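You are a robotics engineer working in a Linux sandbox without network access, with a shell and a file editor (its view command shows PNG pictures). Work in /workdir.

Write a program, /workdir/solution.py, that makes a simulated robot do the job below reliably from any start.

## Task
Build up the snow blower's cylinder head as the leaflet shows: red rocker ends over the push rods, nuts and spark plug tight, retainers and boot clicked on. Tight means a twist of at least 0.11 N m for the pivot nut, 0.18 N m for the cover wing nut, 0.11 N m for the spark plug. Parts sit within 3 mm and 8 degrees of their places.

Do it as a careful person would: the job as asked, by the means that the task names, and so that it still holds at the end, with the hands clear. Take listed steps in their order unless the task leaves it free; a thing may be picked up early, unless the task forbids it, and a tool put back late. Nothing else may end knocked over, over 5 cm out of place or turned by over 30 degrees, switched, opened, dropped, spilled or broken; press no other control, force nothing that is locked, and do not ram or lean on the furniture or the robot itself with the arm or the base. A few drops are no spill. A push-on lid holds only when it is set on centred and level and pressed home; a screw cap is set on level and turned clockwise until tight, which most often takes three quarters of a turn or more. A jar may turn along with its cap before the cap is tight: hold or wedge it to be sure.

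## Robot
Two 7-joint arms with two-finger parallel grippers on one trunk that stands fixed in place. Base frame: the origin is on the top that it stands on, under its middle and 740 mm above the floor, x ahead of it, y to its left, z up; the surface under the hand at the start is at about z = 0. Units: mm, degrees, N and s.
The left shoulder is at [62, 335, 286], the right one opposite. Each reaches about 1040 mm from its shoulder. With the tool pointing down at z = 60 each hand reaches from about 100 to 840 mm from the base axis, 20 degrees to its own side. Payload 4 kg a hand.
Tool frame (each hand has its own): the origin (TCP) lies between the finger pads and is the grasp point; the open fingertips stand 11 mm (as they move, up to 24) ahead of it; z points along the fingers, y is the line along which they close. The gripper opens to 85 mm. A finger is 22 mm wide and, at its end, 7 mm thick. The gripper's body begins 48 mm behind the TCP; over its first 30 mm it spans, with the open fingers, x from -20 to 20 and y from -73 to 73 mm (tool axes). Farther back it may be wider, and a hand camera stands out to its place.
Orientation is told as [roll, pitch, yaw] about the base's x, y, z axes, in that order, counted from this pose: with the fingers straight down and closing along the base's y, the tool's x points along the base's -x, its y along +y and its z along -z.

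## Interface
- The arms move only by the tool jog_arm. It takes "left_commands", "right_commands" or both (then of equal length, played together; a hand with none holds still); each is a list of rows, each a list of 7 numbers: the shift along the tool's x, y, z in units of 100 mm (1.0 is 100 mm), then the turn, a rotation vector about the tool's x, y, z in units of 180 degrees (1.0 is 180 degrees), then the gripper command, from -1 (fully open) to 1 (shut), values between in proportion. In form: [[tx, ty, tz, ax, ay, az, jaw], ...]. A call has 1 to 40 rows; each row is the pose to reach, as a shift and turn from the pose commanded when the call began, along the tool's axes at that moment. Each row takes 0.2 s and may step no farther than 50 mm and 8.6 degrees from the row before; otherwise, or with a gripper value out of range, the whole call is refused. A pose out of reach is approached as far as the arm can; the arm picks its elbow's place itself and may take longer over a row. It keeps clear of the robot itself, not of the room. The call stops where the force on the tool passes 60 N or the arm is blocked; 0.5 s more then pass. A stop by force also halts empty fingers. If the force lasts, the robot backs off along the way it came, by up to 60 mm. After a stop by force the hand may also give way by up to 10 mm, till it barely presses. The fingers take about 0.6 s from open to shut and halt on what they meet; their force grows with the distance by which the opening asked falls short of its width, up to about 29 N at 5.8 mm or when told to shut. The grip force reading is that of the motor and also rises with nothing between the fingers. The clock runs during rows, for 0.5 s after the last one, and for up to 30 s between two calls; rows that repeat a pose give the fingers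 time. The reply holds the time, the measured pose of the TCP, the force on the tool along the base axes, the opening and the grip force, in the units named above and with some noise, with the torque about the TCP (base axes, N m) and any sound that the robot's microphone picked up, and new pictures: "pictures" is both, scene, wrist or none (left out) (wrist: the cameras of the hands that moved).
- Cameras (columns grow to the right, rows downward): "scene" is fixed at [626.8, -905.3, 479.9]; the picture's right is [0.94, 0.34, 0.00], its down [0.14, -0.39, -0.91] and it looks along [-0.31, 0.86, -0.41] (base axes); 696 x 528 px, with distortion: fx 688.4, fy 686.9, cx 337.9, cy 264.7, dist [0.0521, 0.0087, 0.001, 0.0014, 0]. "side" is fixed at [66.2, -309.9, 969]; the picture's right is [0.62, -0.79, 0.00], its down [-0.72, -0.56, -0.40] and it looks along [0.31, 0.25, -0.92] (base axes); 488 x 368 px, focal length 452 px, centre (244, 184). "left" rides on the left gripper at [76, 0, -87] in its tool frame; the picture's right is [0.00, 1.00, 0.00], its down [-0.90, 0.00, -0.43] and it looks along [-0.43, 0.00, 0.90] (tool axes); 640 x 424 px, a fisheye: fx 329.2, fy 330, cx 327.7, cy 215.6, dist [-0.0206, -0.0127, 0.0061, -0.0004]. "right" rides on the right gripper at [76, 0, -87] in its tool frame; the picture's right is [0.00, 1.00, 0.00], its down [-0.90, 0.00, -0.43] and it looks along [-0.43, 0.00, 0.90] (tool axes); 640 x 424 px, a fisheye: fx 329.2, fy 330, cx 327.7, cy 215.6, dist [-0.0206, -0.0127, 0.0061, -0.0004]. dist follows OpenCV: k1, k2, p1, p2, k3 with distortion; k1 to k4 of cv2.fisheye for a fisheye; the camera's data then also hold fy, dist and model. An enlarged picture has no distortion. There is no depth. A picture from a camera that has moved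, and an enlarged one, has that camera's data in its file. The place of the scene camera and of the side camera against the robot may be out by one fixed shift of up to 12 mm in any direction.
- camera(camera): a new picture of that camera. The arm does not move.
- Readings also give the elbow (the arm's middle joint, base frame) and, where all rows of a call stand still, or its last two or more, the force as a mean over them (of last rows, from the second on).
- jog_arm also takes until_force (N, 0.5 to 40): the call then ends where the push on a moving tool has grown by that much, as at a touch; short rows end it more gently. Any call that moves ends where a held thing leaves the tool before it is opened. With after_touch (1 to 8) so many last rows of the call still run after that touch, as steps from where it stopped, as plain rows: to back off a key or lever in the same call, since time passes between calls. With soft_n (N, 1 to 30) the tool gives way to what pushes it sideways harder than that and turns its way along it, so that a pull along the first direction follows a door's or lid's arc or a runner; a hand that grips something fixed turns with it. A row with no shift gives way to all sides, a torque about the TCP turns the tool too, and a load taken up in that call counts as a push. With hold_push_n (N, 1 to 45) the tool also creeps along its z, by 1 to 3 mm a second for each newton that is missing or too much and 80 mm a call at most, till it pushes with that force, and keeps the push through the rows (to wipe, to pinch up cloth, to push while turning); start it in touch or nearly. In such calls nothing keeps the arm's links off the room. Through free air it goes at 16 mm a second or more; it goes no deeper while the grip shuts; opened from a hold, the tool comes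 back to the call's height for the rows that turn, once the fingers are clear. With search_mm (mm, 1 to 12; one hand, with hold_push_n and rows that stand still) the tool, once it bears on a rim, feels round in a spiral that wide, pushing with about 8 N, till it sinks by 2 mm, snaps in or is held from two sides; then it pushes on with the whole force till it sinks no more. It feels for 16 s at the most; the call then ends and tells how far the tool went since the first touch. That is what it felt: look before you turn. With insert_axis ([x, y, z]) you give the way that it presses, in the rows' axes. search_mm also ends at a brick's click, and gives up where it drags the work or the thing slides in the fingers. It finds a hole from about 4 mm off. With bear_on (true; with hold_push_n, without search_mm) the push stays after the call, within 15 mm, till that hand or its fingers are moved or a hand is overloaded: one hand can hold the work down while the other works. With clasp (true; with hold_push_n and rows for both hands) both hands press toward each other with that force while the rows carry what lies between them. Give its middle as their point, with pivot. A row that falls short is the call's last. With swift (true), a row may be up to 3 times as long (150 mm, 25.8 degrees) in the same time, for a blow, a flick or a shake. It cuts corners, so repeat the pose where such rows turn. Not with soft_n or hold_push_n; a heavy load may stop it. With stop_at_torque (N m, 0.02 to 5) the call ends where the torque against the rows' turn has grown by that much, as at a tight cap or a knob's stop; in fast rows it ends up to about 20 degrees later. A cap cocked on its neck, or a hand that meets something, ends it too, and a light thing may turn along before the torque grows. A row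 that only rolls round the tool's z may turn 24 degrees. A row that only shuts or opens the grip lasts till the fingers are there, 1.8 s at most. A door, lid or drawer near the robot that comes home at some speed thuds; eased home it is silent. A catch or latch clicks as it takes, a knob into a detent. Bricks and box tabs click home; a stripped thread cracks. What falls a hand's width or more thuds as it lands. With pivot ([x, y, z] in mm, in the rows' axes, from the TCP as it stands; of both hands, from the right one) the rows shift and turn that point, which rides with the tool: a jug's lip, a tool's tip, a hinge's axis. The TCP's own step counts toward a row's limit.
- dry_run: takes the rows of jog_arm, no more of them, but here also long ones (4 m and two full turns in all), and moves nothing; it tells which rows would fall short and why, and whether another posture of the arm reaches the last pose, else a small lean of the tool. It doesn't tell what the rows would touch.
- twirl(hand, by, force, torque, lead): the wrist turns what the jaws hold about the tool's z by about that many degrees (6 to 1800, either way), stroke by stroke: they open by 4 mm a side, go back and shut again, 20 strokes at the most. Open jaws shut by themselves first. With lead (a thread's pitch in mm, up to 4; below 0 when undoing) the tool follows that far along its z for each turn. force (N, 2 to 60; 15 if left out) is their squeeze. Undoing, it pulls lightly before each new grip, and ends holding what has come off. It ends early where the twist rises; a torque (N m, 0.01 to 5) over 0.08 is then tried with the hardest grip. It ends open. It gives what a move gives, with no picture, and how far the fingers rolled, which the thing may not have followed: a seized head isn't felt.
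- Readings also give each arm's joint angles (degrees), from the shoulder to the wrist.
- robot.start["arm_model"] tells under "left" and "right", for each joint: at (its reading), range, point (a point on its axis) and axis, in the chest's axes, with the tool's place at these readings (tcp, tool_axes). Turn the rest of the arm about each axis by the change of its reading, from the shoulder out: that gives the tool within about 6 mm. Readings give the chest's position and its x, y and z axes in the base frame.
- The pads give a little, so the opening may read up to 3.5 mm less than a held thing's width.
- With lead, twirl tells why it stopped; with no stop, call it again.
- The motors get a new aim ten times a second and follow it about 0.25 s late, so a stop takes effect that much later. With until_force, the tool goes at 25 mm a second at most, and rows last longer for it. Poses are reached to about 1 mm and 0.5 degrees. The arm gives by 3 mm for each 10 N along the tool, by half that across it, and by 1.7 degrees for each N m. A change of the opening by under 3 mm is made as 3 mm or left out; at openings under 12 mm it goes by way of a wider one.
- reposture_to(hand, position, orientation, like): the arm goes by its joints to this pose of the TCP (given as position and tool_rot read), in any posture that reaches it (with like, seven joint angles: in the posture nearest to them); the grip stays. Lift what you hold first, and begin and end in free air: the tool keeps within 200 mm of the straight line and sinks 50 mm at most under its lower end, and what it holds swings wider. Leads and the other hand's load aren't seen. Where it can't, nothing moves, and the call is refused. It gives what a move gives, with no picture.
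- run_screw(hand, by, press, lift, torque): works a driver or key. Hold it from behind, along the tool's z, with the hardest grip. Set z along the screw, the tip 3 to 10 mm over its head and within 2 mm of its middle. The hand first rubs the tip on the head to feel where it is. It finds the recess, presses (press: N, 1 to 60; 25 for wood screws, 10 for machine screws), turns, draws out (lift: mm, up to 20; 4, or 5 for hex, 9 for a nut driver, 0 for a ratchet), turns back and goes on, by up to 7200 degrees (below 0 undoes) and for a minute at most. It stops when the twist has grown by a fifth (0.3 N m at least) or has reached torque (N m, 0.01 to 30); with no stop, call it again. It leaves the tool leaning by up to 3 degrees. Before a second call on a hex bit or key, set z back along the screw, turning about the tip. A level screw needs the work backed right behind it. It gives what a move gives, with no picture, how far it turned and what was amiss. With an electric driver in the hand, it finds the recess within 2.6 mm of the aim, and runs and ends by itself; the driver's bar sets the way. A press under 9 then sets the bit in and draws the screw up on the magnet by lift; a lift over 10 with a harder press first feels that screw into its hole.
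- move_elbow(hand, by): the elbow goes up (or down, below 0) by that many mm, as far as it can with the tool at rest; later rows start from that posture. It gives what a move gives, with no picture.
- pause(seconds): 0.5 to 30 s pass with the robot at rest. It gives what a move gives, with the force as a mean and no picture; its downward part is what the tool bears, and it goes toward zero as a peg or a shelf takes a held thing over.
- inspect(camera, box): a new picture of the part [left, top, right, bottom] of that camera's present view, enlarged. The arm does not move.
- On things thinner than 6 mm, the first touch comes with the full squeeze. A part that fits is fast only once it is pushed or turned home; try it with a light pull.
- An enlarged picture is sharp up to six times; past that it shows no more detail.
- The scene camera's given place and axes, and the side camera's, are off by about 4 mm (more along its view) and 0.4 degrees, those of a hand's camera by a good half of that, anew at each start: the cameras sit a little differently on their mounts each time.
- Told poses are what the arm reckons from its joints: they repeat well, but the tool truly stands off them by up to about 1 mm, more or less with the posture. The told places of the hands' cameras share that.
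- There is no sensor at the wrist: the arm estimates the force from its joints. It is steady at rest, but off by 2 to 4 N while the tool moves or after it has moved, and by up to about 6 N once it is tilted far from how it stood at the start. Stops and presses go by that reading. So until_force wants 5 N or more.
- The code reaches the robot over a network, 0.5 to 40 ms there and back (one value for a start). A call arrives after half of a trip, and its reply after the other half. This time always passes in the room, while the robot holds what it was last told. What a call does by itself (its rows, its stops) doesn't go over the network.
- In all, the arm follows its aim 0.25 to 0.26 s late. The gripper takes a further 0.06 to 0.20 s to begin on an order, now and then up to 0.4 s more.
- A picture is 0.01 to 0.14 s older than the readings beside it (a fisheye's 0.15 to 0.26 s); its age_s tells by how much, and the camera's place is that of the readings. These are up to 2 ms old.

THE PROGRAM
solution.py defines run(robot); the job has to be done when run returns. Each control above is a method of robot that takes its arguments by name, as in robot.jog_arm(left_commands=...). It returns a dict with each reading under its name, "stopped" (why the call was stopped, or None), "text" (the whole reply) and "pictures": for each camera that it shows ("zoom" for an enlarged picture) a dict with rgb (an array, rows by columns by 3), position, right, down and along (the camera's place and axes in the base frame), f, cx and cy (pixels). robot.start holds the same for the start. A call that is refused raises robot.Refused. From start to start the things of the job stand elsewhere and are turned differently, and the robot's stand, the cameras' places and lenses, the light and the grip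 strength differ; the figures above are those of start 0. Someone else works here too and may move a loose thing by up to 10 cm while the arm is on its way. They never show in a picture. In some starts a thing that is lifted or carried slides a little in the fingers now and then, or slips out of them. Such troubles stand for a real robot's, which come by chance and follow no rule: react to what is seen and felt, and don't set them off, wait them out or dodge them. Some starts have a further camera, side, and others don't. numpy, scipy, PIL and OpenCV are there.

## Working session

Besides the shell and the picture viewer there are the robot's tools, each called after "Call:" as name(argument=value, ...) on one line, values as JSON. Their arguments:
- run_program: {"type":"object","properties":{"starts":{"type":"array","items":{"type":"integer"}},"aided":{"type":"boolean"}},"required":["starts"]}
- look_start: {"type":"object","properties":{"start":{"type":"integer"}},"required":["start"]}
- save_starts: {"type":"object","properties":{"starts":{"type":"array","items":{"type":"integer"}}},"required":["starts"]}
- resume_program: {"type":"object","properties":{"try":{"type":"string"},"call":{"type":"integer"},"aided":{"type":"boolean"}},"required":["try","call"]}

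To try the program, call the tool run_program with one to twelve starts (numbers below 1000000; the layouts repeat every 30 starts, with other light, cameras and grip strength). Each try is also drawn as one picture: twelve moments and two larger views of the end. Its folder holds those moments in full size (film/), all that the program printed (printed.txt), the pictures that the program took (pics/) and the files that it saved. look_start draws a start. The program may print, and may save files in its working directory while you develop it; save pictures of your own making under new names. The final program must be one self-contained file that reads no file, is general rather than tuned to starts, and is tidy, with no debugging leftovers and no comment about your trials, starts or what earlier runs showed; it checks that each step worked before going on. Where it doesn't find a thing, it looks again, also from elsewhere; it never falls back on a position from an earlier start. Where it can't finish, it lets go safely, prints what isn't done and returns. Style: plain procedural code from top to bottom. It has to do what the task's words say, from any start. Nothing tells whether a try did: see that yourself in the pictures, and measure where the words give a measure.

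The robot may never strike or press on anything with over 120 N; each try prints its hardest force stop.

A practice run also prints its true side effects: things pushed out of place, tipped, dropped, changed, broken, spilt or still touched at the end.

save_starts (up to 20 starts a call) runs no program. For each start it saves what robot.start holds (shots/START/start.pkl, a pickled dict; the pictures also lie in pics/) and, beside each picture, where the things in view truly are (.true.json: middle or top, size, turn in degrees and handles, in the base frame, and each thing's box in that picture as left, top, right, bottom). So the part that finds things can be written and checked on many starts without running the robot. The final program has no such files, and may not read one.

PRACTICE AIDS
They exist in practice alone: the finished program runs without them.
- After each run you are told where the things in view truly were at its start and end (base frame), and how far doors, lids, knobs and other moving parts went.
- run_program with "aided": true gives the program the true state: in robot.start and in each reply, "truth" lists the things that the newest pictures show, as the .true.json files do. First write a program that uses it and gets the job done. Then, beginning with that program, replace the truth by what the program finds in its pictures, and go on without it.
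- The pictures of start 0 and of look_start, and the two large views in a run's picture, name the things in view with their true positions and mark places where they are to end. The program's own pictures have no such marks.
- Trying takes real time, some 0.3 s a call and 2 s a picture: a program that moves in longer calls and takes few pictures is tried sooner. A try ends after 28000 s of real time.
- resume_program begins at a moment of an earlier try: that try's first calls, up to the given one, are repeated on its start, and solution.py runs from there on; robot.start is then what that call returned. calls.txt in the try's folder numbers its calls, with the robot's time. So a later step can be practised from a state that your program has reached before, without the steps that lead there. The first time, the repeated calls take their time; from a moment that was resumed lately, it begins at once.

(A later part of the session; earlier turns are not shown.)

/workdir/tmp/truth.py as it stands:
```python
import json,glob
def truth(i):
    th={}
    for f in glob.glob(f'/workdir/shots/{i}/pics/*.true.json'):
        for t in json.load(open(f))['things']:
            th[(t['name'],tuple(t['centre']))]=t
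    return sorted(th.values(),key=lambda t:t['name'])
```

```bash
cd /workdir && cat dev/rec.py dev/collect.py dev/fit0.py dev/util.py dev/m_head.py
```

```text
# ---- development only
import pickle, time
DBG={'n':0,'t0':time.time(),'tag':''}
_make_view=make_view
def make_view(picture,hand,tool,gap):
    v=_make_view(picture,hand,tool,gap); DBG['n']+=1; v['id']=DBG['n']
    name='v%03d'%DBG['n']; cv2.imwrite(name+'.png',picture['rgb'][:,:,::-1])
    pickle.dump(dict(pic={k:x for k,x in picture.items() if k!='rgb'},hand=hand,tool=tool,gap=gap,tag=DBG['tag'],mount=dict(state['mount']),clock=state['reading'].get('clock'),
        things={k:{a:b for a,b in t.items() if a!='views'} for k,t in things.items()},bench=state.get('bench'),truth=state['reading'].get('truth')),open(name+'.pkl','wb'))
    return v
LOG=open('log.txt','w',buffering=1)
def log(*a): print(*a,file=LOG)
np.set_printoptions(precision=2,suppress=True,linewidth=220)
_control=control
def control(name,**kw):
    DBG['calls']=DBG.get('calls',0)+1
    try: r=_control(name,**kw)
    except Exception as e:
        log('#%d'%DBG['calls'],name,'REFUSED',e); raise
    h=kw.get('hand') or kw.get('camera') or ('left' if 'left_commands' in kw else 'right')
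    ex=[l for l in r['text'].split('\n') if not l.startswith(('clock','left_','right_','chest ','stops so far','hardest press')) and 'times; it has' not in l and 'joints allow a turn' not in l]
    opt={k:(len(v) if k.endswith('commands') else v) for k,v in kw.items() if k not in('hand','camera','box')}
    if name=='inspect': log('#%d'%DBG['calls'],'inspect -> v%03d'%(DBG['n']+1),DBG['tag'])
    elif h+'_position' in r: log('#%d'%DBG['calls'],name,h,opt,'t',r['clock'],'p',r[h+'_position'],'r',r[h+'_tool_rot'],'F',r[h+'_contact_force'],'T',r[h+'_torque'],'g',r[h+'_finger_gap'],r[h+'_grasp_force'],'q',[round(x) for x in r[h+'_joint angles']],ex or '')
    else: log('#%d'%DBG['calls'],name,ex)
    return r
KIND={'valve spring':'spring','spring retainer':'retainer','push rod':'rod','rocker arm':'rocker','pivot nut':'nut','valve cover':'cover','cover wing nut':'wing nut','spark plug':'plug','plug boot':'boot'}
def world_from_truth(truth):
    rods=sorted([np.array(t['centre']) for t in truth if t['name']=='push rod'],key=lambda p:-p[1]); u=unit((rods[1]-rods[0])*[1,1,0]); s=np.cross(Z,u)
    B=pose(np.column_stack([u,s,Z]),(rods[0]+rods[1])/2*[1,1,0]-60*s); state['bench']=B
    things['small board']=dict(kind='small board',pose=B); things['large board']=dict(kind='large board',pose=shifted(B,480*u))
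    things['leaflet']=dict(kind='leaflet',pose=shifted(B,390*u+120*s))
    for t in truth:
        if t['name']=='cylinder head': things['head']=dict(kind='head',pose=upright(*t['centre'][:2],0,t['yaw']))
        if t['name'] in KIND:
            k=KIND[t['name']]; n=k+(' 2' if k+' 1' in things else ' 1'); things[n]=dict(kind=k,pose=upright(*t['centre'],t['yaw']),tilt=t['tilt'])
def run(robot):
    begin(robot); h='right'
    DBG['tag']='lookout'
    y=min(-250,tool_pose('left')[1,3]-300)
    R=turn(Z*200)@turn(Y*14)@np.diag([-1.,1,-1]); T=pose(R,(300,y,500))
    follow(h,sweep(h,state['aim'][h],T)+[T]*2)
    snap(h,np.array([330,-150,0.]),750)
    R=turn(Z*230)@turn(Y*0)@turn(X*0)@np.diag([-1.,1,-1]); T=pose(R,(400,y,470))
    follow(h,sweep(h,state['aim'][h],T)+[T]*2)
    snap(h,np.array([330,-150,0.]),750)
    truth=TRUTH
    th=min(truth.values(),key=lambda T:sum(min(norm(np.array(a['centre'])-b['centre']) for b in T) for a in robot.start['truth']))
    world_from_truth(th); pickle.dump(th,open('truth.pkl','wb'))
    park('right')
    T=state['aim']['left']; s=apply(inv(state['bench']),T[:3,3])[1]
    glide('left',shifted(T,-state['bench'][:3,1]*max(0,s-120)))
    H=things['head']['pose'][:3,3]+60*Z
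    for h in HANDS:
        activate(h); DBG['tag']='calib'
        C=viewpoints(h,H,280,(-10,0,14,28)); log(len(C))
        for T in sorted(pick_viewpoints(h,H,C,4,40),key=lambda T:roll_of(h,T)): look_from(h,T,H,115)
        for z in (['small board'] if h=='left' else ['small board','large board']):
            DBG['tag']='zone '+z; P=things[z]['pose'][:3,3]+10*Z
            C=viewpoints(h,P,430,(0,14,28,40)); log(len(C))
            for T in pick_viewpoints(h,P,C,2 if z=='small board' else 3,25): look_from(h,T,P,200)
        for n,t in sorted(things.items(),key=lambda a:a[1]['pose'][1,3]*(-1 if h=='right' else 1)):
            P=t['pose'][:3,3]
            if 'tilt' not in t or t.get('done'): continue
            if h=='left' and (norm((P-shoulder('right'))[:2])>330 or P[0]>300): continue
            DBG['tag']='close '+n
            C=viewpoints(h,P,260 if t['kind']=='cover' else 190,(-12,0,14,28),[n]); log(n,len(C))
            try:
                for T in pick_viewpoints(h,P,C,2,35): look_from(h,T,P,{'cover':90,'rocker':50,'plug':45,'rod':45}.get(t['kind'],35))
                t['done']=len(C)>1
            except Trouble as e: log('TROUBLE',e); print(e)
    park(h)
    print('real',round(time.time()-DBG['t0']),'cpu',round(time.process_time()),'views',DBG['n'],[n for n,t in things.items() if 'tilt' in t and not t.get('done')])
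import sys; sys.path.insert(0,'/workdir/dev')
from util import *
exec(open('/workdir/src/10_geometry.py').read())
def campose(c):
    U,_,V=np.linalg.svd(np.array([c['right'],c['down'],c['along']]).T); return pose(U@V,c['position'])
def mkview(c):
    return dict(T=campose(c),f=c['f'],c=np.array([c['cx'],c['cy']]),img=cv2.GaussianBlur(c['rgb'].astype(np.float32),(0,0),0.8),rgb=c['rgb'])
def proj(v,P):
    q=apply(inv(v['T']),P); return q[...,:2]/q[...,2:]*v['f']+v['c']
def visible(sh,T,v):
    eye=apply(inv(T),v['T'][:3,3]); d=eye-sh['points']; a=(d*sh['n1']).sum(1)>0; b=(d*sh['n2']).sum(1)>0
    i=np.flatnonzero((a!=b)|(a&sh['sharp']))
    i=i[~hidden_by(sh['solids'],sh['points'][i],eye)]
    uv=proj(v,apply(T,sh['points'][i])); H,W=v['img'].shape[:2]
    return i[(uv>3).all(1)&(uv<[W-4,H-4]).all(1)]
def profiles(sh,T,v,rng):
    i=visible(sh,T,v); P=apply(T,sh['points'][i]); uv=proj(v,P); t=proj(v,P+0.01*sh['along'][i]@T[:3,:3].T)-uv
    t=unit(t); n=np.c_[-t[:,1],t[:,0]]; s=np.arange(-rng-1,rng+2)
    pr=0
    for k in(-2,0,2):
        m=(uv+k*t)[:,None]+s[None,:,None]*n[:,None]
        pr=pr+cv2.remap(v['img'],m.astype(np.float32),None,cv2.INTER_LINEAR,borderMode=cv2.BORDER_REPLICATE)/3
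    g=np.linalg.norm(pr[:,2:]-pr[:,:-2],axis=2)/(pr.mean((1,2))[:,None]+20)
    pk=np.zeros_like(g); off=np.zeros_like(g); a,b,c=g[:,:-2],g[:,1:-1],g[:,2:]
    pk[:,1:-1]=np.where((b>a)&(b>=c),b*b/(b*b+0.12**2),0); off[:,1:-1]=np.clip(0.5*(a-c)/np.minimum(a-2*b+c,-1e-9),-.5,.5)
    return i,P,n,pk,off+s[1:-1]
def jac(v,P,n,origin):
    q=apply(inv(v['T']),P); g=np.c_[n,-(n*q[:,:2]).sum(1)/q[:,2]]*(v['f']/q[:,2:])@v['T'][:3,:3].T
    return np.c_[g,np.radians(np.cross(P-origin,g))]
def fit(sh,T,views,sig,ranges=(20,10,5),camsig=None):
    T0=T.copy(); nv=len(views)
    for rng in ranges:
        D=[profiles(sh,T,v,rng) for v in views]
        J=[]
        for k,(v,d) in enumerate(zip(views,D)):
            j=np.zeros((len(d[0]),6+6*nv)); j[:,:6]=jac(v,d[1],d[2],T[:3,3]); j[:,6+6*k:12+6*k]=-jac(v,d[1],d[2],v['T'][:3,3]); J.append(j)
        J=np.concatenate(J); pk=np.concatenate([d[3] for d in D]); s=np.concatenate([d[4] for d in D]); w0=np.concatenate([sh['weight'][d[0]] for d in D])
        L=1/np.r_[sig,np.tile(camsig if camsig is not None else [1e-5]*6,nv)]**2; x=np.zeros(J.shape[1]); x0=np.r_[step_between(T,T0),np.zeros(6*nv)]
        for sg in np.geomspace(rng/2,max(0.8,rng/8),8):
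            w=pk*np.exp(-0.5*((s-(J@x)[:,None])/sg)**2); t=(w*s).sum(1)/(w.sum(1)+1e-9); c=w0*w.sum(1)/(w.sum(1)+0.25)/sg**2*.2
            x=np.linalg.solve(J.T@(J*c[:,None])+np.diag(L),J.T@(c*t)+L*x0)
        T=nudged(T,x[:6])
        for k,v in enumerate(views): v['T']=nudged(v['T'],x[6+6*k:12+6*k])
    return T,float((w.max(1)*w0).sum()/w0.sum())
def score(sh,T,views,sg=1.5):
    a=b=0
    for v in views:
        i,P,n,pk,s=profiles(sh,T,v,5); w=sh['weight'][i]; a+=((pk*np.exp(-.5*(s/sg)**2)).max(1)*w).sum(); b+=w.sum()
    return a/b
def overlay(sh,T,v,k=1):
    im=cv2.resize(v['rgb'][:,:,::-1],None,fx=k,fy=k,interpolation=cv2.INTER_CUBIC)
    for p in proj(v,apply(T,sh['points'][visible(sh,T,v)])): cv2.circle(im,tuple(np.round(((p+.5)*k-.5)*8).astype(int).tolist()),7,(0,255,0),-1,cv2.LINE_AA,3)
    return im
def tune(build,D,keys,groups,step=0.3,rounds=2):
    for r in range(rounds):
        for k in keys:
            ds=np.array([-2,-1,0,1,2])*step; sc=[]
            for d in ds:
                sh=build({**D,k:D[k]+d}); sc.append(np.mean([score(sh,T,vs) for T,vs in groups]))
            j=int(np.argmax(sc)); d=ds[j]
            if 0<j<4: d+=step*0.5*(sc[j-1]-sc[j+1])/(sc[j-1]-2*sc[j]+sc[j+1])
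            D[k]=round(float(D[k]+d),2)
    return D
def bundle(build,D,keys,groups,ranges=(12,8,6,4,4),dsig=2.0,viewsig=(.25,.04),handsig=(2.5,.3),quiet=False):
    """groups: list of dict(T, sig, views, run); views have T0 (told), hand (shared per run) and own offsets"""
    D=dict(D); D0=dict(D); runs=sorted({g['run'] for g in groups}); nk=len(keys); V=[(gi,v) for gi,g in enumerate(groups) for v in g['views']]
    og=nk; oh=og+6*len(groups); ov=oh+6*len(runs); N=ov+6*len(V); X_=np.zeros(N)
    for g in groups: g['T0']=g['T'].copy()
    for gi,v in V: v.setdefault('T0',v['T'].copy())
    L=1/np.r_[[dsig]*nk,np.concatenate([g['sig'] for g in groups]),np.tile(np.repeat(handsig,3),len(runs)),np.tile(np.repeat(viewsig,3),len(V))]**2
    def upd():
        for j,k in enumerate(keys): D[k]=D0[k]+X_[j]
        for gi,g in enumerate(groups): g['T']=nudged(g['T0'],X_[og+6*gi:og+6*gi+6])
        for vi,(gi,v) in enumerate(V):
            r=runs.index(groups[gi]['run']); h=X_[oh+6*r:oh+6*r+6]+X_[ov+6*vi:ov+6*vi+6]; v['T']=v['T0']@pose(turn(h[3:]),h[:3])
    for rng in ranges:
        sh=build(D); dP=[]
        for k in keys:
            s2=build({**D,k:D[k]+0.02}); f=lambda s:np.c_[s['points'],np.abs(s['along'])*3]
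            j=cKDTree(f(s2)).query(f(sh))[1]; d=s2['points'][j]-sh['points']; d-=sh['along']*(d*sh['along']).sum(1,keepdims=True); d/=0.02; d[np.linalg.norm(d,axis=1)>4]=0; dP.append(d)
        dP=np.array(dP).reshape(nk,len(sh['points']),3); J=[];PK=[];SS=[];W=[]
        for vi,(gi,v) in enumerate(V):
            T=groups[gi]['T']; i,P,n,pk,s=profiles(sh,T,v,rng); j=np.zeros((len(i),N)); jo=jac(v,P,n,T[:3,3]); j[:,og+6*gi:og+6*gi+6]=jo
            j[:,:nk]=np.einsum('kid,id->ik',dP[:,i],jo[:,:3]@T[:3,:3]); jc=-jac(v,P,n,v['T'][:3,3]); jc=np.c_[jc[:,:3]@v['T'][:3,:3],jc[:,3:]@v['T'][:3,:3]]
            r=runs.index(groups[gi]['run']); j[:,oh+6*r:oh+6*r+6]=jc; j[:,ov+6*vi:ov+6*vi+6]=jc; J.append(j);PK.append(pk);SS.append(s);W.append(sh['weight'][i])
        J=np.concatenate(J);pk=np.concatenate(PK);s=np.concatenate(SS);w0=np.concatenate(W);x=np.zeros(N)
        for sg in np.geomspace(rng/2,max(0.8,rng/8),10):
            w=pk*np.exp(-0.5*((s-(J@x)[:,None])/sg)**2); t=(w*s).sum(1)/(w.sum(1)+1e-9); c=w0*w.sum(1)/(w.sum(1)+0.25)/sg**2*.2
            x=np.linalg.solve(J.T@(J*c[:,None])+np.diag(L),J.T@(c*t)-L*X_)
        X_+=x; upd()
    if not quiet:
        print('score',(w.max(1)*w0).sum()/w0.sum(),'hand',X_[oh:ov].reshape(-1,6),'view rms',np.sqrt((X_[ov:].reshape(-1,6)**2).mean(0)))
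        print({k:round(float(D[k]),2) for k in keys})
    return D,X_[oh:ov].reshape(-1,6)
import numpy as np, cv2, pickle, json, sys
sys.path.insert(0,'/workdir/tmp'); sys.path.insert(0,'/workdir/dev')
from mont import mont
from lib0 import project, rv, unit
def load(f):
    f=f[:-4] if f.endswith(('.png','.pkl')) else f
    d=pickle.load(open(f+'.pkl','rb')); d['rgb']=cv2.imread(f+'.png')[:,:,::-1].copy(); return d
def ray(c,uv):
    x,y=(uv[0]-c['cx'])/c['f'],(uv[1]-c['cy'])/c.get('fy',c['f'])
    if c.get('model')=='radial':
        x,y=cv2.undistortPoints(np.array([[[x,y]]],float),np.eye(3),np.array(c['dist']))[0,0]
    return unit(x*c['right']+y*c['down']+c['along'])
def tri(obs):
    A=np.zeros((3,3));b=np.zeros(3)
    for c,uv in obs:
        d=ray(c,uv); M=np.eye(3)-np.outer(d,d); A+=M; b+=M@c['position']
    P=np.linalg.solve(A,b); return P,[round(float(np.linalg.norm(np.cross(P-c['position'],ray(c,uv)))),1) for c,uv in obs]
def onz(c,uv,z):
    d=ray(c,uv); return c['position']+d*(z-c['position'][2])/d[2]
from fit0 import *
import time
np.set_printoptions(precision=2,suppress=True)
D=dict(deck=50,dx=85,dy=60,base=14,bx=72,by=43,br=8,bz=56,px=68,pr=11.5,ph=7.3,pz=54,sy=30,sx=48,sz=82,sr=3,gr=7,gz=56,gz2=59.5,tz=109,tr=3,cz=144,cr=3.3,hr=3.6,rx=47,ry=49,rz=56,rt=3,qx=10,qy=8,qz=86,qc=91,qt=2.5)
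def build(D,cs=30):
    g=type('o',(),D); S=[block((-100,100),(-75,75),(0,g.base),'pine',False),block((-g.dx,g.dx),(-g.dy,g.dy),(g.base,g.deck),'deck')]; Hs=[(g.px,0,g.pz,g.ph,1)]
    S+=[post(g.br,g.deck,g.bz,'dark',(g.bx,s*g.by),sides=6,phase=30) for s in(-1,1)]
    S+=[post(g.pr,g.deck,g.pz,'deck',(g.px,0)),lathe([(g.cr,g.deck),(g.cr,g.cz-1.2),(g.cr-1.2,g.cz)],'s',(-g.sx/2,0),24)]
    for s in(-1,1):
        S+=[block((-24-g.rx,-24+g.rx),(s*g.ry,s*(g.ry-g.rt)),(g.deck,g.rz),'deck'),block((-24+s*g.rx,-24+s*(g.rx-g.rt)),(-g.ry,g.ry),(g.deck,g.rz),'deck')]
    for x in(0,-g.sx):
        S+=[lathe([(g.gr,g.deck),(g.gr,g.gz),(g.sr+.7,g.gz2)],'b',(x,-g.sy),24),lathe([(g.sr,g.deck),(g.sr,g.sz-1),(g.sr-1,g.sz)],'s',(x,-g.sy),24),lathe([(g.tr,g.qz),(g.tr,g.tz-1),(g.tr-1,g.tz)],'d',(x,0),24),block((x-g.qx,x+g.qx),(-g.qy,g.qy),(g.deck,g.qz),'deck')]
        S+=[block((x+s*g.qx,x+s*(g.qx-g.qt)),(-g.qy,g.qy),(g.qz,g.qc),'deck') for s in(-1,1)]
        Hs.append((x,g.sy,g.deck,g.hr,1))
    return shape(S,Hs,2.5,cs)
if __name__=='__main__':
    V=[mkview(load(f'/workdir/runs/004_start0/headz{k}')) for k in (0,1,2,4,5,6,7)]+[mkview(load(f'/workdir/runs/004_start0/head{k}')) for k in (0,1,2,4,5,6,7)]
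    t=time.time(); sh=build(D); print(time.time()-t); T=upright(354,-170,0,-45); V0=[v['T'].copy() for v in V]
    T,s=fit(sh,T,V,np.array([1e-3]*6),(16,8,4),[2,2,2,.3,.3,.3]); print(s,time.time()-t)
    for v,v0 in zip(V,V0): x=step_between(v0,v['T']); print(v0[:3,:3].T@x[:3],v0[:3,:3].T@x[3:])
    mont([overlay(sh,T,V[k],1.5) for k in(1,6,7,11)],'/workdir/tmp/m.png',2)
```

```bash
cd /workdir && cut -c1-330 runs/007_start17/log.txt | tail -60
```

```text
#1 jog_arm right {'right_commands': 24} t 5.4 p [300.3, -249.9, 499.7] r [-0.2, 14.3, -160.0] F [1.0, 0.0, -1.2] T [0.13, 0.12, -0.06] g 85.2 0.1 q [0, -16, -10, 86, -6, 97, 9] 
#2 inspect -> v001 lookout
#3 jog_arm right {'right_commands': 7} t 7.4 p [400.2, -250.0, 469.6] r [-0.2, 0.1, -130.2] F [0.4, 0.6, -1.7] T [-0.29, 0.01, 0.09] g 85.2 0.1 q [4, 6, -10, 70, 1, 104, 36] 
#4 inspect -> v002 lookout
#5 jog_arm right {'right_commands': 17} t 11.5 p [229.7, -613.7, 325.9] r [-0.1, 0.3, 121.0] F [0.1, 0.4, -0.6] T [-0.06, 0.3, 0.08] g 85.2 0.1 q [-34, 3, 27, 101, -1, 77, 2] 
#6 jog_arm right {'right_commands': 14} t 14.8 p [59.5, -779.8, 915.8] r [-29.4, 89.6, 60.8] F [0.3, -3.5, -4.7] T [-0.66, 0.07, -0.14] g 85.2 0.1 q [-34, -16, 26, 58, 41, 51, -21] 
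#7 jog_arm left {'left_commands': 3} t 16.0 p [420.3, 369.0, 273.0] r [-0.1, -0.3, 0.0] F [1.7, -0.6, 1.4] T [0.16, 0.22, -0.09] g 85.2 0.1 q [45, 15, 64, 104, -14, 70, -156] 
0
50
#8 jog_arm left {'left_commands': 11} t 19.1 p [272.8, 261.6, 332.7] r [0.1, 0.1, -60.0] F [0.8, 0.6, 0.6] T [0.03, 0.14, -0.12] g 85.2 0.0 q [72, -18, 38, 113, 11, 82, -157] 
#9 inspect -> v003 zone small board
#10 jog_arm left {'left_commands': 9} t 21.5 p [318.2, 111.7, 320.5] r [0.2, 28.0, -80.1] F [0.5, -0.1, 0.8] T [-0.38, 0.17, 0.1] g 85.2 0.0 q [78, 24, 39, 85, 4, 98, -139] 
#11 inspect -> v004 zone small board
cover 1 22
#12 jog_arm left {'left_commands': 11} t 24.4 p [305.5, -277.7, 208.9] r [-0.1, -12.1, -100.2] F [0.2, -1.1, 0.4] T [0.08, -0.06, -0.13] g 85.2 0.0 q [74, 46, 22, 59, -25, 70, -132] 
#13 inspect -> v005 close cover 1
#14 jog_arm left {'left_commands': 14} t 27.3 p [238.4, -308.1, 197.2] r [6.7, 22.7, -167.9] F [0.1, -1.2, 1.1] T [0.11, 0.04, -0.1] g 85.2 0.1 q [94, 51, 23, 54, 5, 71, -92] ['left hand out of reach, approached as far as the arm can: row 11 (row 11: the arm would meet the other arm; short by 7.0 mm and 6.0 degrees)']
TROUBLE the left hand was stopped on its way
boot 1 29
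#15 jog_arm left {'left_commands': 7} t 29.4 p [190.9, -275.1, 107.0] r [0.2, -11.9, -160.0] F [0.1, -1.0, 1.0] T [0.2, -0.03, -0.05] g 85.2 0.1 q [75, 52, 6, 64, -19, 65, -83] 
#16 inspect -> v006 close boot 1
#17 jog_arm left {'left_commands': 8} t 30.8 p [168.2, -283.4, 98.5] r [-0.2, 3.3, -163.4] F [0.4, -0.7, 0.3] T [0.13, 0.04, -0.08] g 85.2 0.1 q [88, 54, 14, 61, -8, 67, -92] ['left hand out of reach, approached as far as the arm can: row 3 (row 3: the arm would meet the other arm; short by 8.0 mm and 5.0 degrees)']
TROUBLE the left hand was stopped on its way
wing nut 1 52
#18 jog_arm left {'left_commands': 4} t 32.3 p [183.3, -222.1, 108.3] r [-0.1, 13.7, -160.3] F [-1.1, -0.4, 0.8] T [-0.07, -0.3, -0.13] g 85.2 0.0 q [95, 48, 20, 74, -2, 62, -100] 
#19 inspect -> v007 close wing nut 1
#20 jog_arm left {'left_commands': 9} t 34.7 p [222.6, -206.7, 117.4] r [-0.3, -12.1, -119.9] F [-0.6, -1.6, 1.2] T [0.32, -0.12, -0.06] g 85.2 0.0 q [77, 40, 16, 88, -27, 49, -109] 
#21 inspect -> v008 close wing nut 1
plug 1 56
#22 jog_arm left {'left_commands': 14} t 38.5 p [241.3, -189.5, 96.5] r [-0.1, 28.0, -159.9] F [0.6, -1.5, 0.3] T [0.08, -0.16, -0.03] g 85.2 0.1 q [99, 51, 25, 78, 9, 60, -106] 
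#23 inspect -> v009 close plug 1
#24 jog_arm left {'left_commands': 13} t 41.7 p [299.6, -167.3, 118.0] r [0.0, -12.1, -99.9] F [0.0, -1.2, 0.9] T [0.28, -0.16, -0.09] g 85.2 0.0 q [71, 38, 18, 92, -28, 45, -119] 
#25 inspect -> v010 close plug 1
```

```bash
cd /workdir && ls runs/007_start17 runs/007_start21 && cat runs/007_start17/printed.txt | cut -c1-400 | head -60; cat tmp/mont.py
```

```text
runs/007_start17:
calls.txt
film
film.png
log.txt
pics
printed.txt
solution.py
truth.pkl
v001.pkl
v001.png
v002.pkl
v002.png
v003.pkl
v003.png
v004.pkl
v004.png
v005.pkl
v005.png
v006.pkl
v006.png
v007.pkl
v007.png
v008.pkl
v008.png
v009.pkl
v009.png
v010.pkl
v010.png

runs/007_start21:
calls.txt
film
film.png
log.txt
pics
printed.txt
solution.py
truth.pkl
v001.pkl
v001.png
v002.pkl
v002.png
v003.pkl
v003.png
v004.pkl
v004.png
v005.pkl
v005.png
v006.pkl
v006.png
v007.pkl
v007.png
v008.pkl
v008.png
v009.pkl
v009.png
v010.pkl
v010.png
v011.pkl
v011.png
v012.pkl
v012.png
v013.pkl
v013.png
v014.pkl
v014.png
v015.pkl
v015.png
v016.pkl
v016.png
v017.pkl
v017.png
v018.pkl
v018.png
v019.pkl
v019.png
v020.pkl
v020.png
v021.pkl
v021.png
v022.pkl
v022.png
v023.pkl
v023.png
v024.pkl
v024.png
v025.pkl
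v025.png
v026.pkl
v026.png
v027.pkl
v027.png
v028.pkl
v028.png
v029.pkl
v029.png
v030.pkl
v030.png
v031.pkl
v031.png
v032.pkl
v032.png
v033.pkl
v033.png
v034.pkl
v034.png
the left hand was stopped on its way
the left hand was stopped on its way
Traceback (most recent call last):
  File "solution.py", line 718, in run
    activate(h); DBG['tag']='calib'
    ~~~~~~~~^^^
  File "solution.py", line 547, in activate
    park(other(hand))
    ~~~~^^^^^^^^^^^^^
  File "solution.py", line 541, in park
    travel(hand, ready_pose(hand))
    ~~~~~~^^^^^^^^^^^^^^^^^^^^^^^^
  File "solution.py", line 528, in travel
    if not follow(hand, route(hand, goal, load) + [goal] * 2):
                        ~~~~~^^^^^^^^^^^^^^^^^^
  File "solution.py", line 515, in route
    raise Trouble("no free way for the %s hand" % hand)
<run_path>.Trouble: no free way for the left hand
import sys, cv2, numpy as np
def mont(files, out, cols=3, scale=1.0, labels=None):
    ims=[cv2.imread(f) if isinstance(f,str) else f for f in files]
    ims=[cv2.resize(i,None,fx=scale,fy=scale,interpolation=cv2.INTER_AREA if scale<1 else cv2.INTER_CUBIC) if scale!=1 else i.copy() for i in ims]
    h=max(i.shape[0] for i in ims); w=max(i.shape[1] for i in ims)
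    rows=(len(ims)+cols-1)//cols
    M=np.zeros((rows*h,cols*w,3),np.uint8)
    for k,i in enumerate(ims):
        if labels: cv2.putText(i,str(labels[k]),(4,16),0,0.55,(0,0,0),3); cv2.putText(i,str(labels[k]),(4,16),0,0.55,(0,255,255),1)
        M[(k//cols)*h:(k//cols)*h+i.shape[0],(k%cols)*w:(k%cols)*w+i.shape[1]]=i
    cv2.imwrite(out,M)
if __name__=='__main__':
    import os
    mont(sys.argv[4:],sys.argv[1],int(sys.argv[2]),float(sys.argv[3]),[os.path.basename(f)[:-4] for f in sys.argv[4:]])
```

View /workdir/runs/007_start17/film.png

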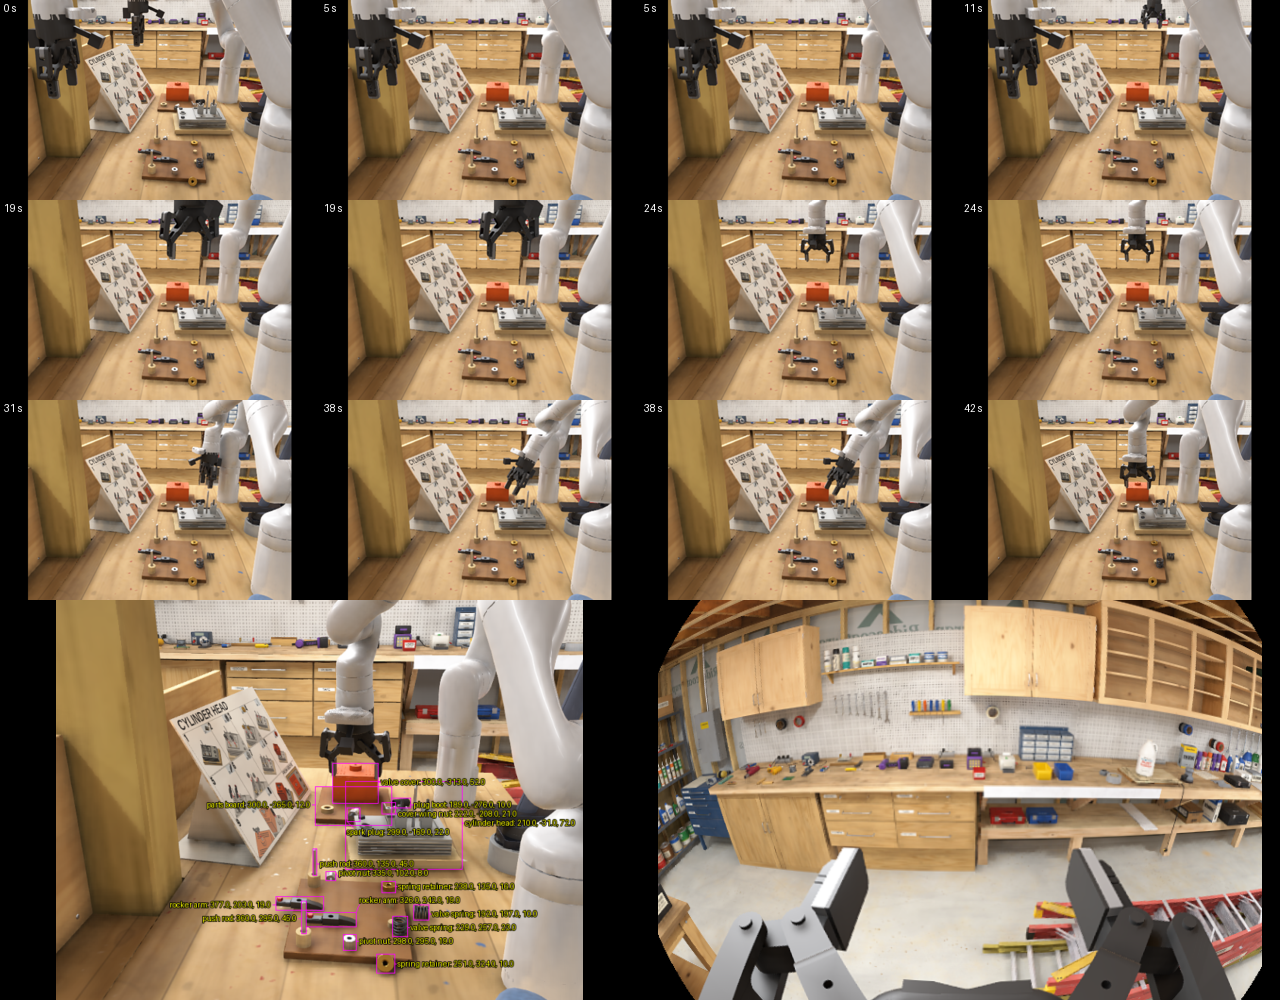

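```bash
cd /workdir && python3 tmp/mont.py tmp/m.png 4 0.62 runs/007_start21/v00[1-9].png runs/007_start21/v01[0-2].png; python3 - <<'E'
import sys; sys.path.insert(0,'tmp')
from truth import truth
for i in range(30):
    T=truth(i)
    h=[t for t in T if t['name']=='cylinder head'][0]
    rods=[t['centre'][:2] for t in T if t['name']=='push rod']
    print(i,h['centre'][:2],h['yaw'],rods,[t['centre'][:2] for t in T if t['name']=='valve cover'])
E
```

```text
0 [354.0, -170.0] -45.0 [[187.0, 110.0], [301.0, -4.0]] [[522.0, -390.0]]
1 [358.0, -238.0] -49.0 [[187.0, 39.0], [301.0, -74.0]] [[506.0, -517.0]]
2 [441.0, -149.0] -135.0 [[187.0, 110.0], [301.0, -4.0]] [[582.0, -368.0]]
3 [398.0, -135.0] -151.0 [[187.0, 110.0], [301.0, -4.0]] [[575.0, -363.0]]
4 [268.0, -112.0] 142.0 [[117.0, 180.0], [230.0, 67.0]] [[505.0, -290.0]]
5 [354.0, -170.0] -45.0 [[187.0, 110.0], [301.0, -4.0]] [[579.0, -382.0]]
6 [331.0, -349.0] -115.0 [[187.0, -32.0], [301.0, -145.0]] [[574.0, -539.0]]
7 [353.0, -203.0] -129.0 [[187.0, 110.0], [301.0, -4.0]] [[559.0, -402.0]]
8 [317.0, -76.0] -109.0 [[117.0, 180.0], [230.0, 67.0]] [[525.0, -305.0]]
9 [336.0, -183.0] -46.0 [[187.0, 110.0], [301.0, -4.0]] [[549.0, -385.0]]
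10 [303.0, -58.0] 40.0 [[117.0, 180.0], [230.0, 67.0]] [[500.0, -326.0]]
11 [400.0, -129.0] 138.0 [[187.0, 110.0], [301.0, -4.0]] [[589.0, -368.0]]
12 [368.0, -151.0] 64.0 [[187.0, 110.0], [301.0, -4.0]] [[537.0, -404.0]]
13 [283.0, -99.0] -45.0 [[117.0, 180.0], [230.0, 67.0]] [[494.0, -331.0]]
14 [267.0, -99.0] -41.0 [[117.0, 180.0], [230.0, 67.0]] [[410.0, -352.0]]
15 [368.0, -225.0] 118.0 [[187.0, 39.0], [301.0, -74.0]] [[562.0, -460.0]]
16 [284.0, -211.0] -137.0 [[187.0, 110.0], [301.0, -4.0]] [[559.0, -342.0]]
17 [210.0, -31.0] 5.0 [[360.0, 295.0], [360.0, 135.0]] [[300.0, -313.0]]
18 [396.0, -263.0] 137.0 [[187.0, -32.0], [301.0, -145.0]] [[584.0, -515.0]]
19 [361.0, -231.0] -44.0 [[187.0, 39.0], [301.0, -74.0]] [[575.0, -433.0]]
20 [383.0, -220.0] -148.0 [[187.0, 39.0], [301.0, -74.0]] [[581.0, -449.0]]
21 [375.0, -116.0] -121.0 [[187.0, 110.0], [301.0, -4.0]] [[573.0, -348.0]]
22 [385.0, -305.0] 29.0 [[187.0, -32.0], [301.0, -145.0]] [[601.0, -511.0]]
23 [354.0, -170.0] -45.0 [[187.0, 110.0], [301.0, -4.0]] [[572.0, -340.0]]
24 [270.0, -110.0] -150.0 [[117.0, 180.0], [230.0, 67.0]] [[490.0, -339.0]]
25 [397.0, -124.0] -129.0 [[187.0, 110.0], [301.0, -4.0]] [[578.0, -375.0]]
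26 [358.0, -173.0] 39.0 [[187.0, 110.0], [301.0, -4.0]] [[557.0, -359.0]]
27 [387.0, -136.0] -127.0 [[187.0, 110.0], [301.0, -4.0]] [[572.0, -356.0]]
28 [357.0, -257.0] -42.0 [[187.0, 39.0], [301.0, -74.0]] [[588.0, -457.0]]
29 [354.0, -170.0] -45.0 [[187.0, 110.0], [301.0, -4.0]] [[585.0, -369.0]]
```

View /workdir/tmp/m.png

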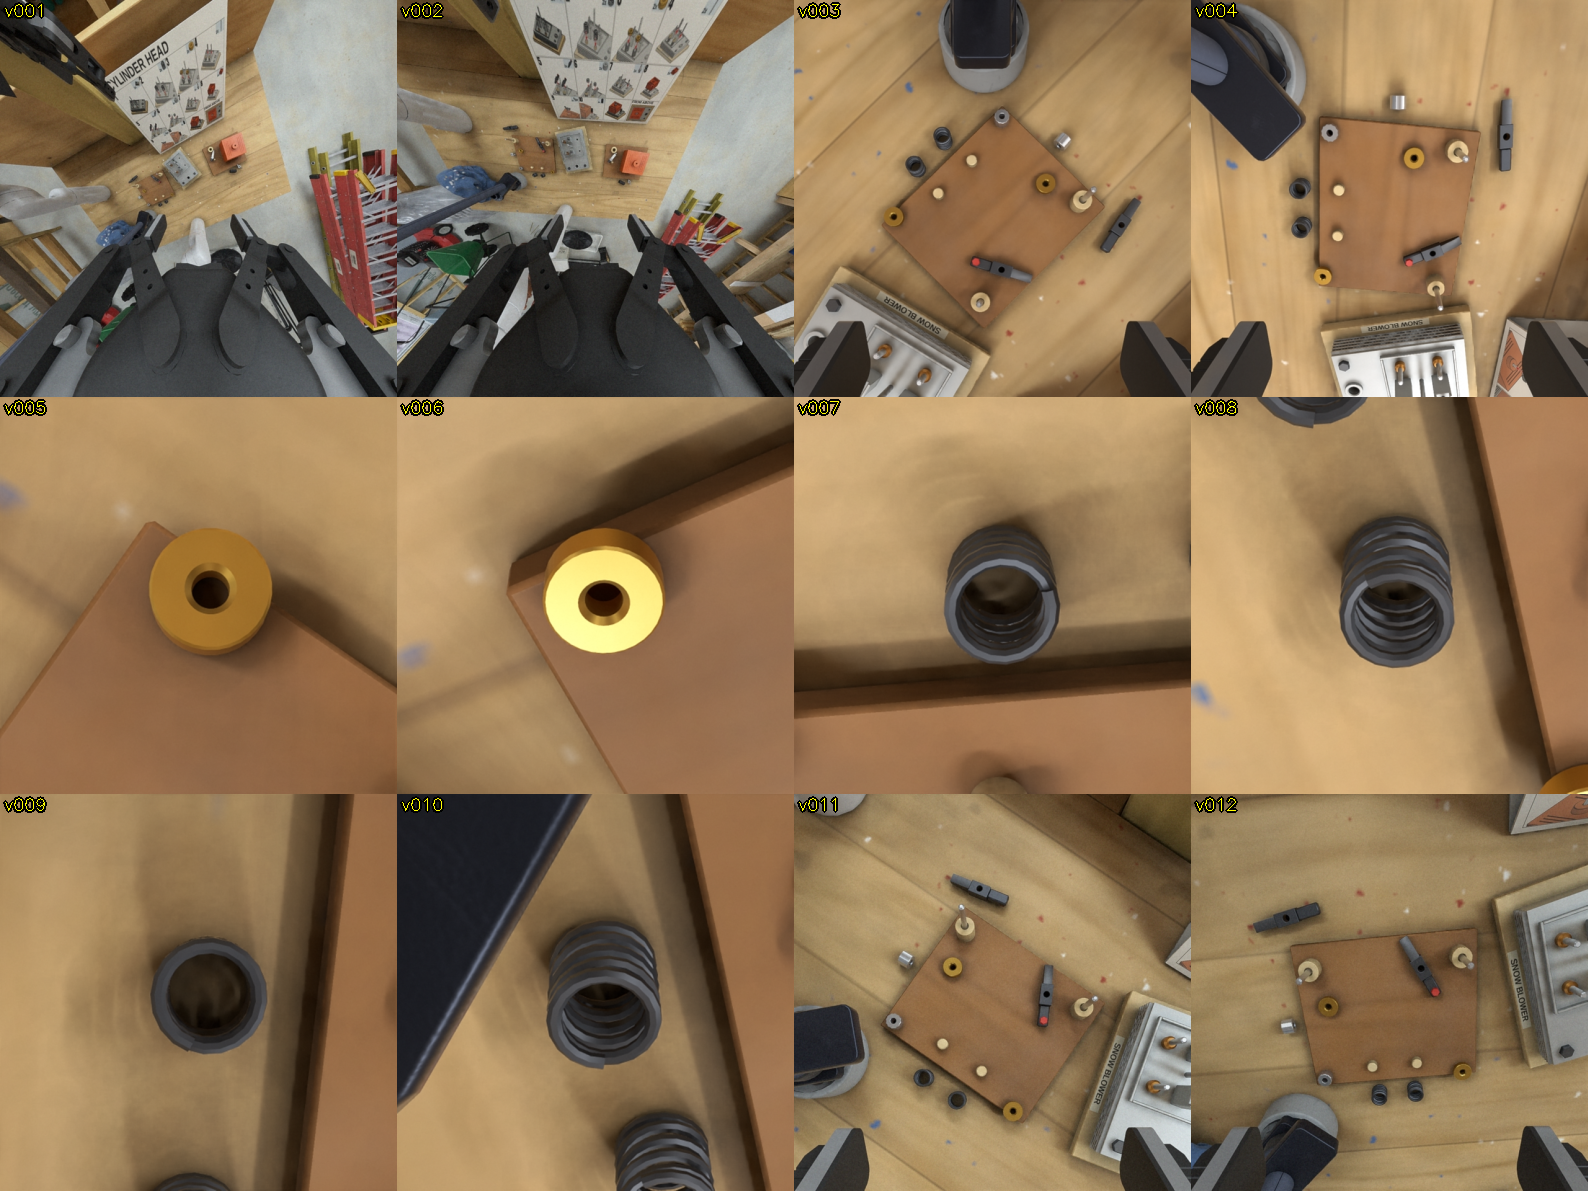

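```bash
cd /workdir && python3 tmp/mont.py tmp/m.png 5 0.55 runs/007_start21/v01[3-9].png runs/007_start21/v02[0-9].png runs/007_start21/v03[0-2].png; grep -E "inspect" runs/007_start21/log.txt | tr '\n' ';' | cut -c1-1500; grep -vE "^#" runs/007_start21/log.txt | tr '\n' ';'
```

```text
#2 inspect -> v001 lookout;#4 inspect -> v002 lookout;#9 inspect -> v003 zone small board;#11 inspect -> v004 zone small board;#13 inspect -> v005 close retainer 2;#16 inspect -> v006 close retainer 2;#18 inspect -> v007 close spring 1;#20 inspect -> v008 close spring 1;#22 inspect -> v009 close spring 2;#24 inspect -> v010 close spring 2;#29 inspect -> v011 zone small board;#31 inspect -> v012 zone small board;#33 inspect -> v013 close rocker 1;#36 inspect -> v014 close rocker 1;#39 inspect -> v015 close rod 1;#41 inspect -> v016 close rod 1;#44 inspect -> v017 close nut 1;#46 inspect -> v018 close nut 1;#48 inspect -> v019 close retainer 1;#51 inspect -> v020 close retainer 1;#53 inspect -> v021 close nut 2;#55 inspect -> v022 close nut 2;#57 inspect -> v023 close rocker 2;#59 inspect -> v024 close rocker 2;#61 inspect -> v025 close rod 2;#63 inspect -> v026 close rod 2;#65 inspect -> v027 close plug 1;#68 inspect -> v028 close plug 1;#71 inspect -> v029 close cover 1;#74 inspect -> v030 close cover 1;#77 inspect -> v031 close boot 1;#80 inspect -> v032 close boot 1;#82 inspect -> v033 close wing nut 1;#85 inspect -> v034 close wing nut 1;
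0;38;retainer 2 58;spring 1 51;spring 2 23;0;49;0;rocker 1 32;rod 1 55;nut 1 28;retainer 1 45;nut 2 9;rocker 2 51;rod 2 56;plug 1 45;cover 1 59;boot 1 42;wing nut 1 26;
```

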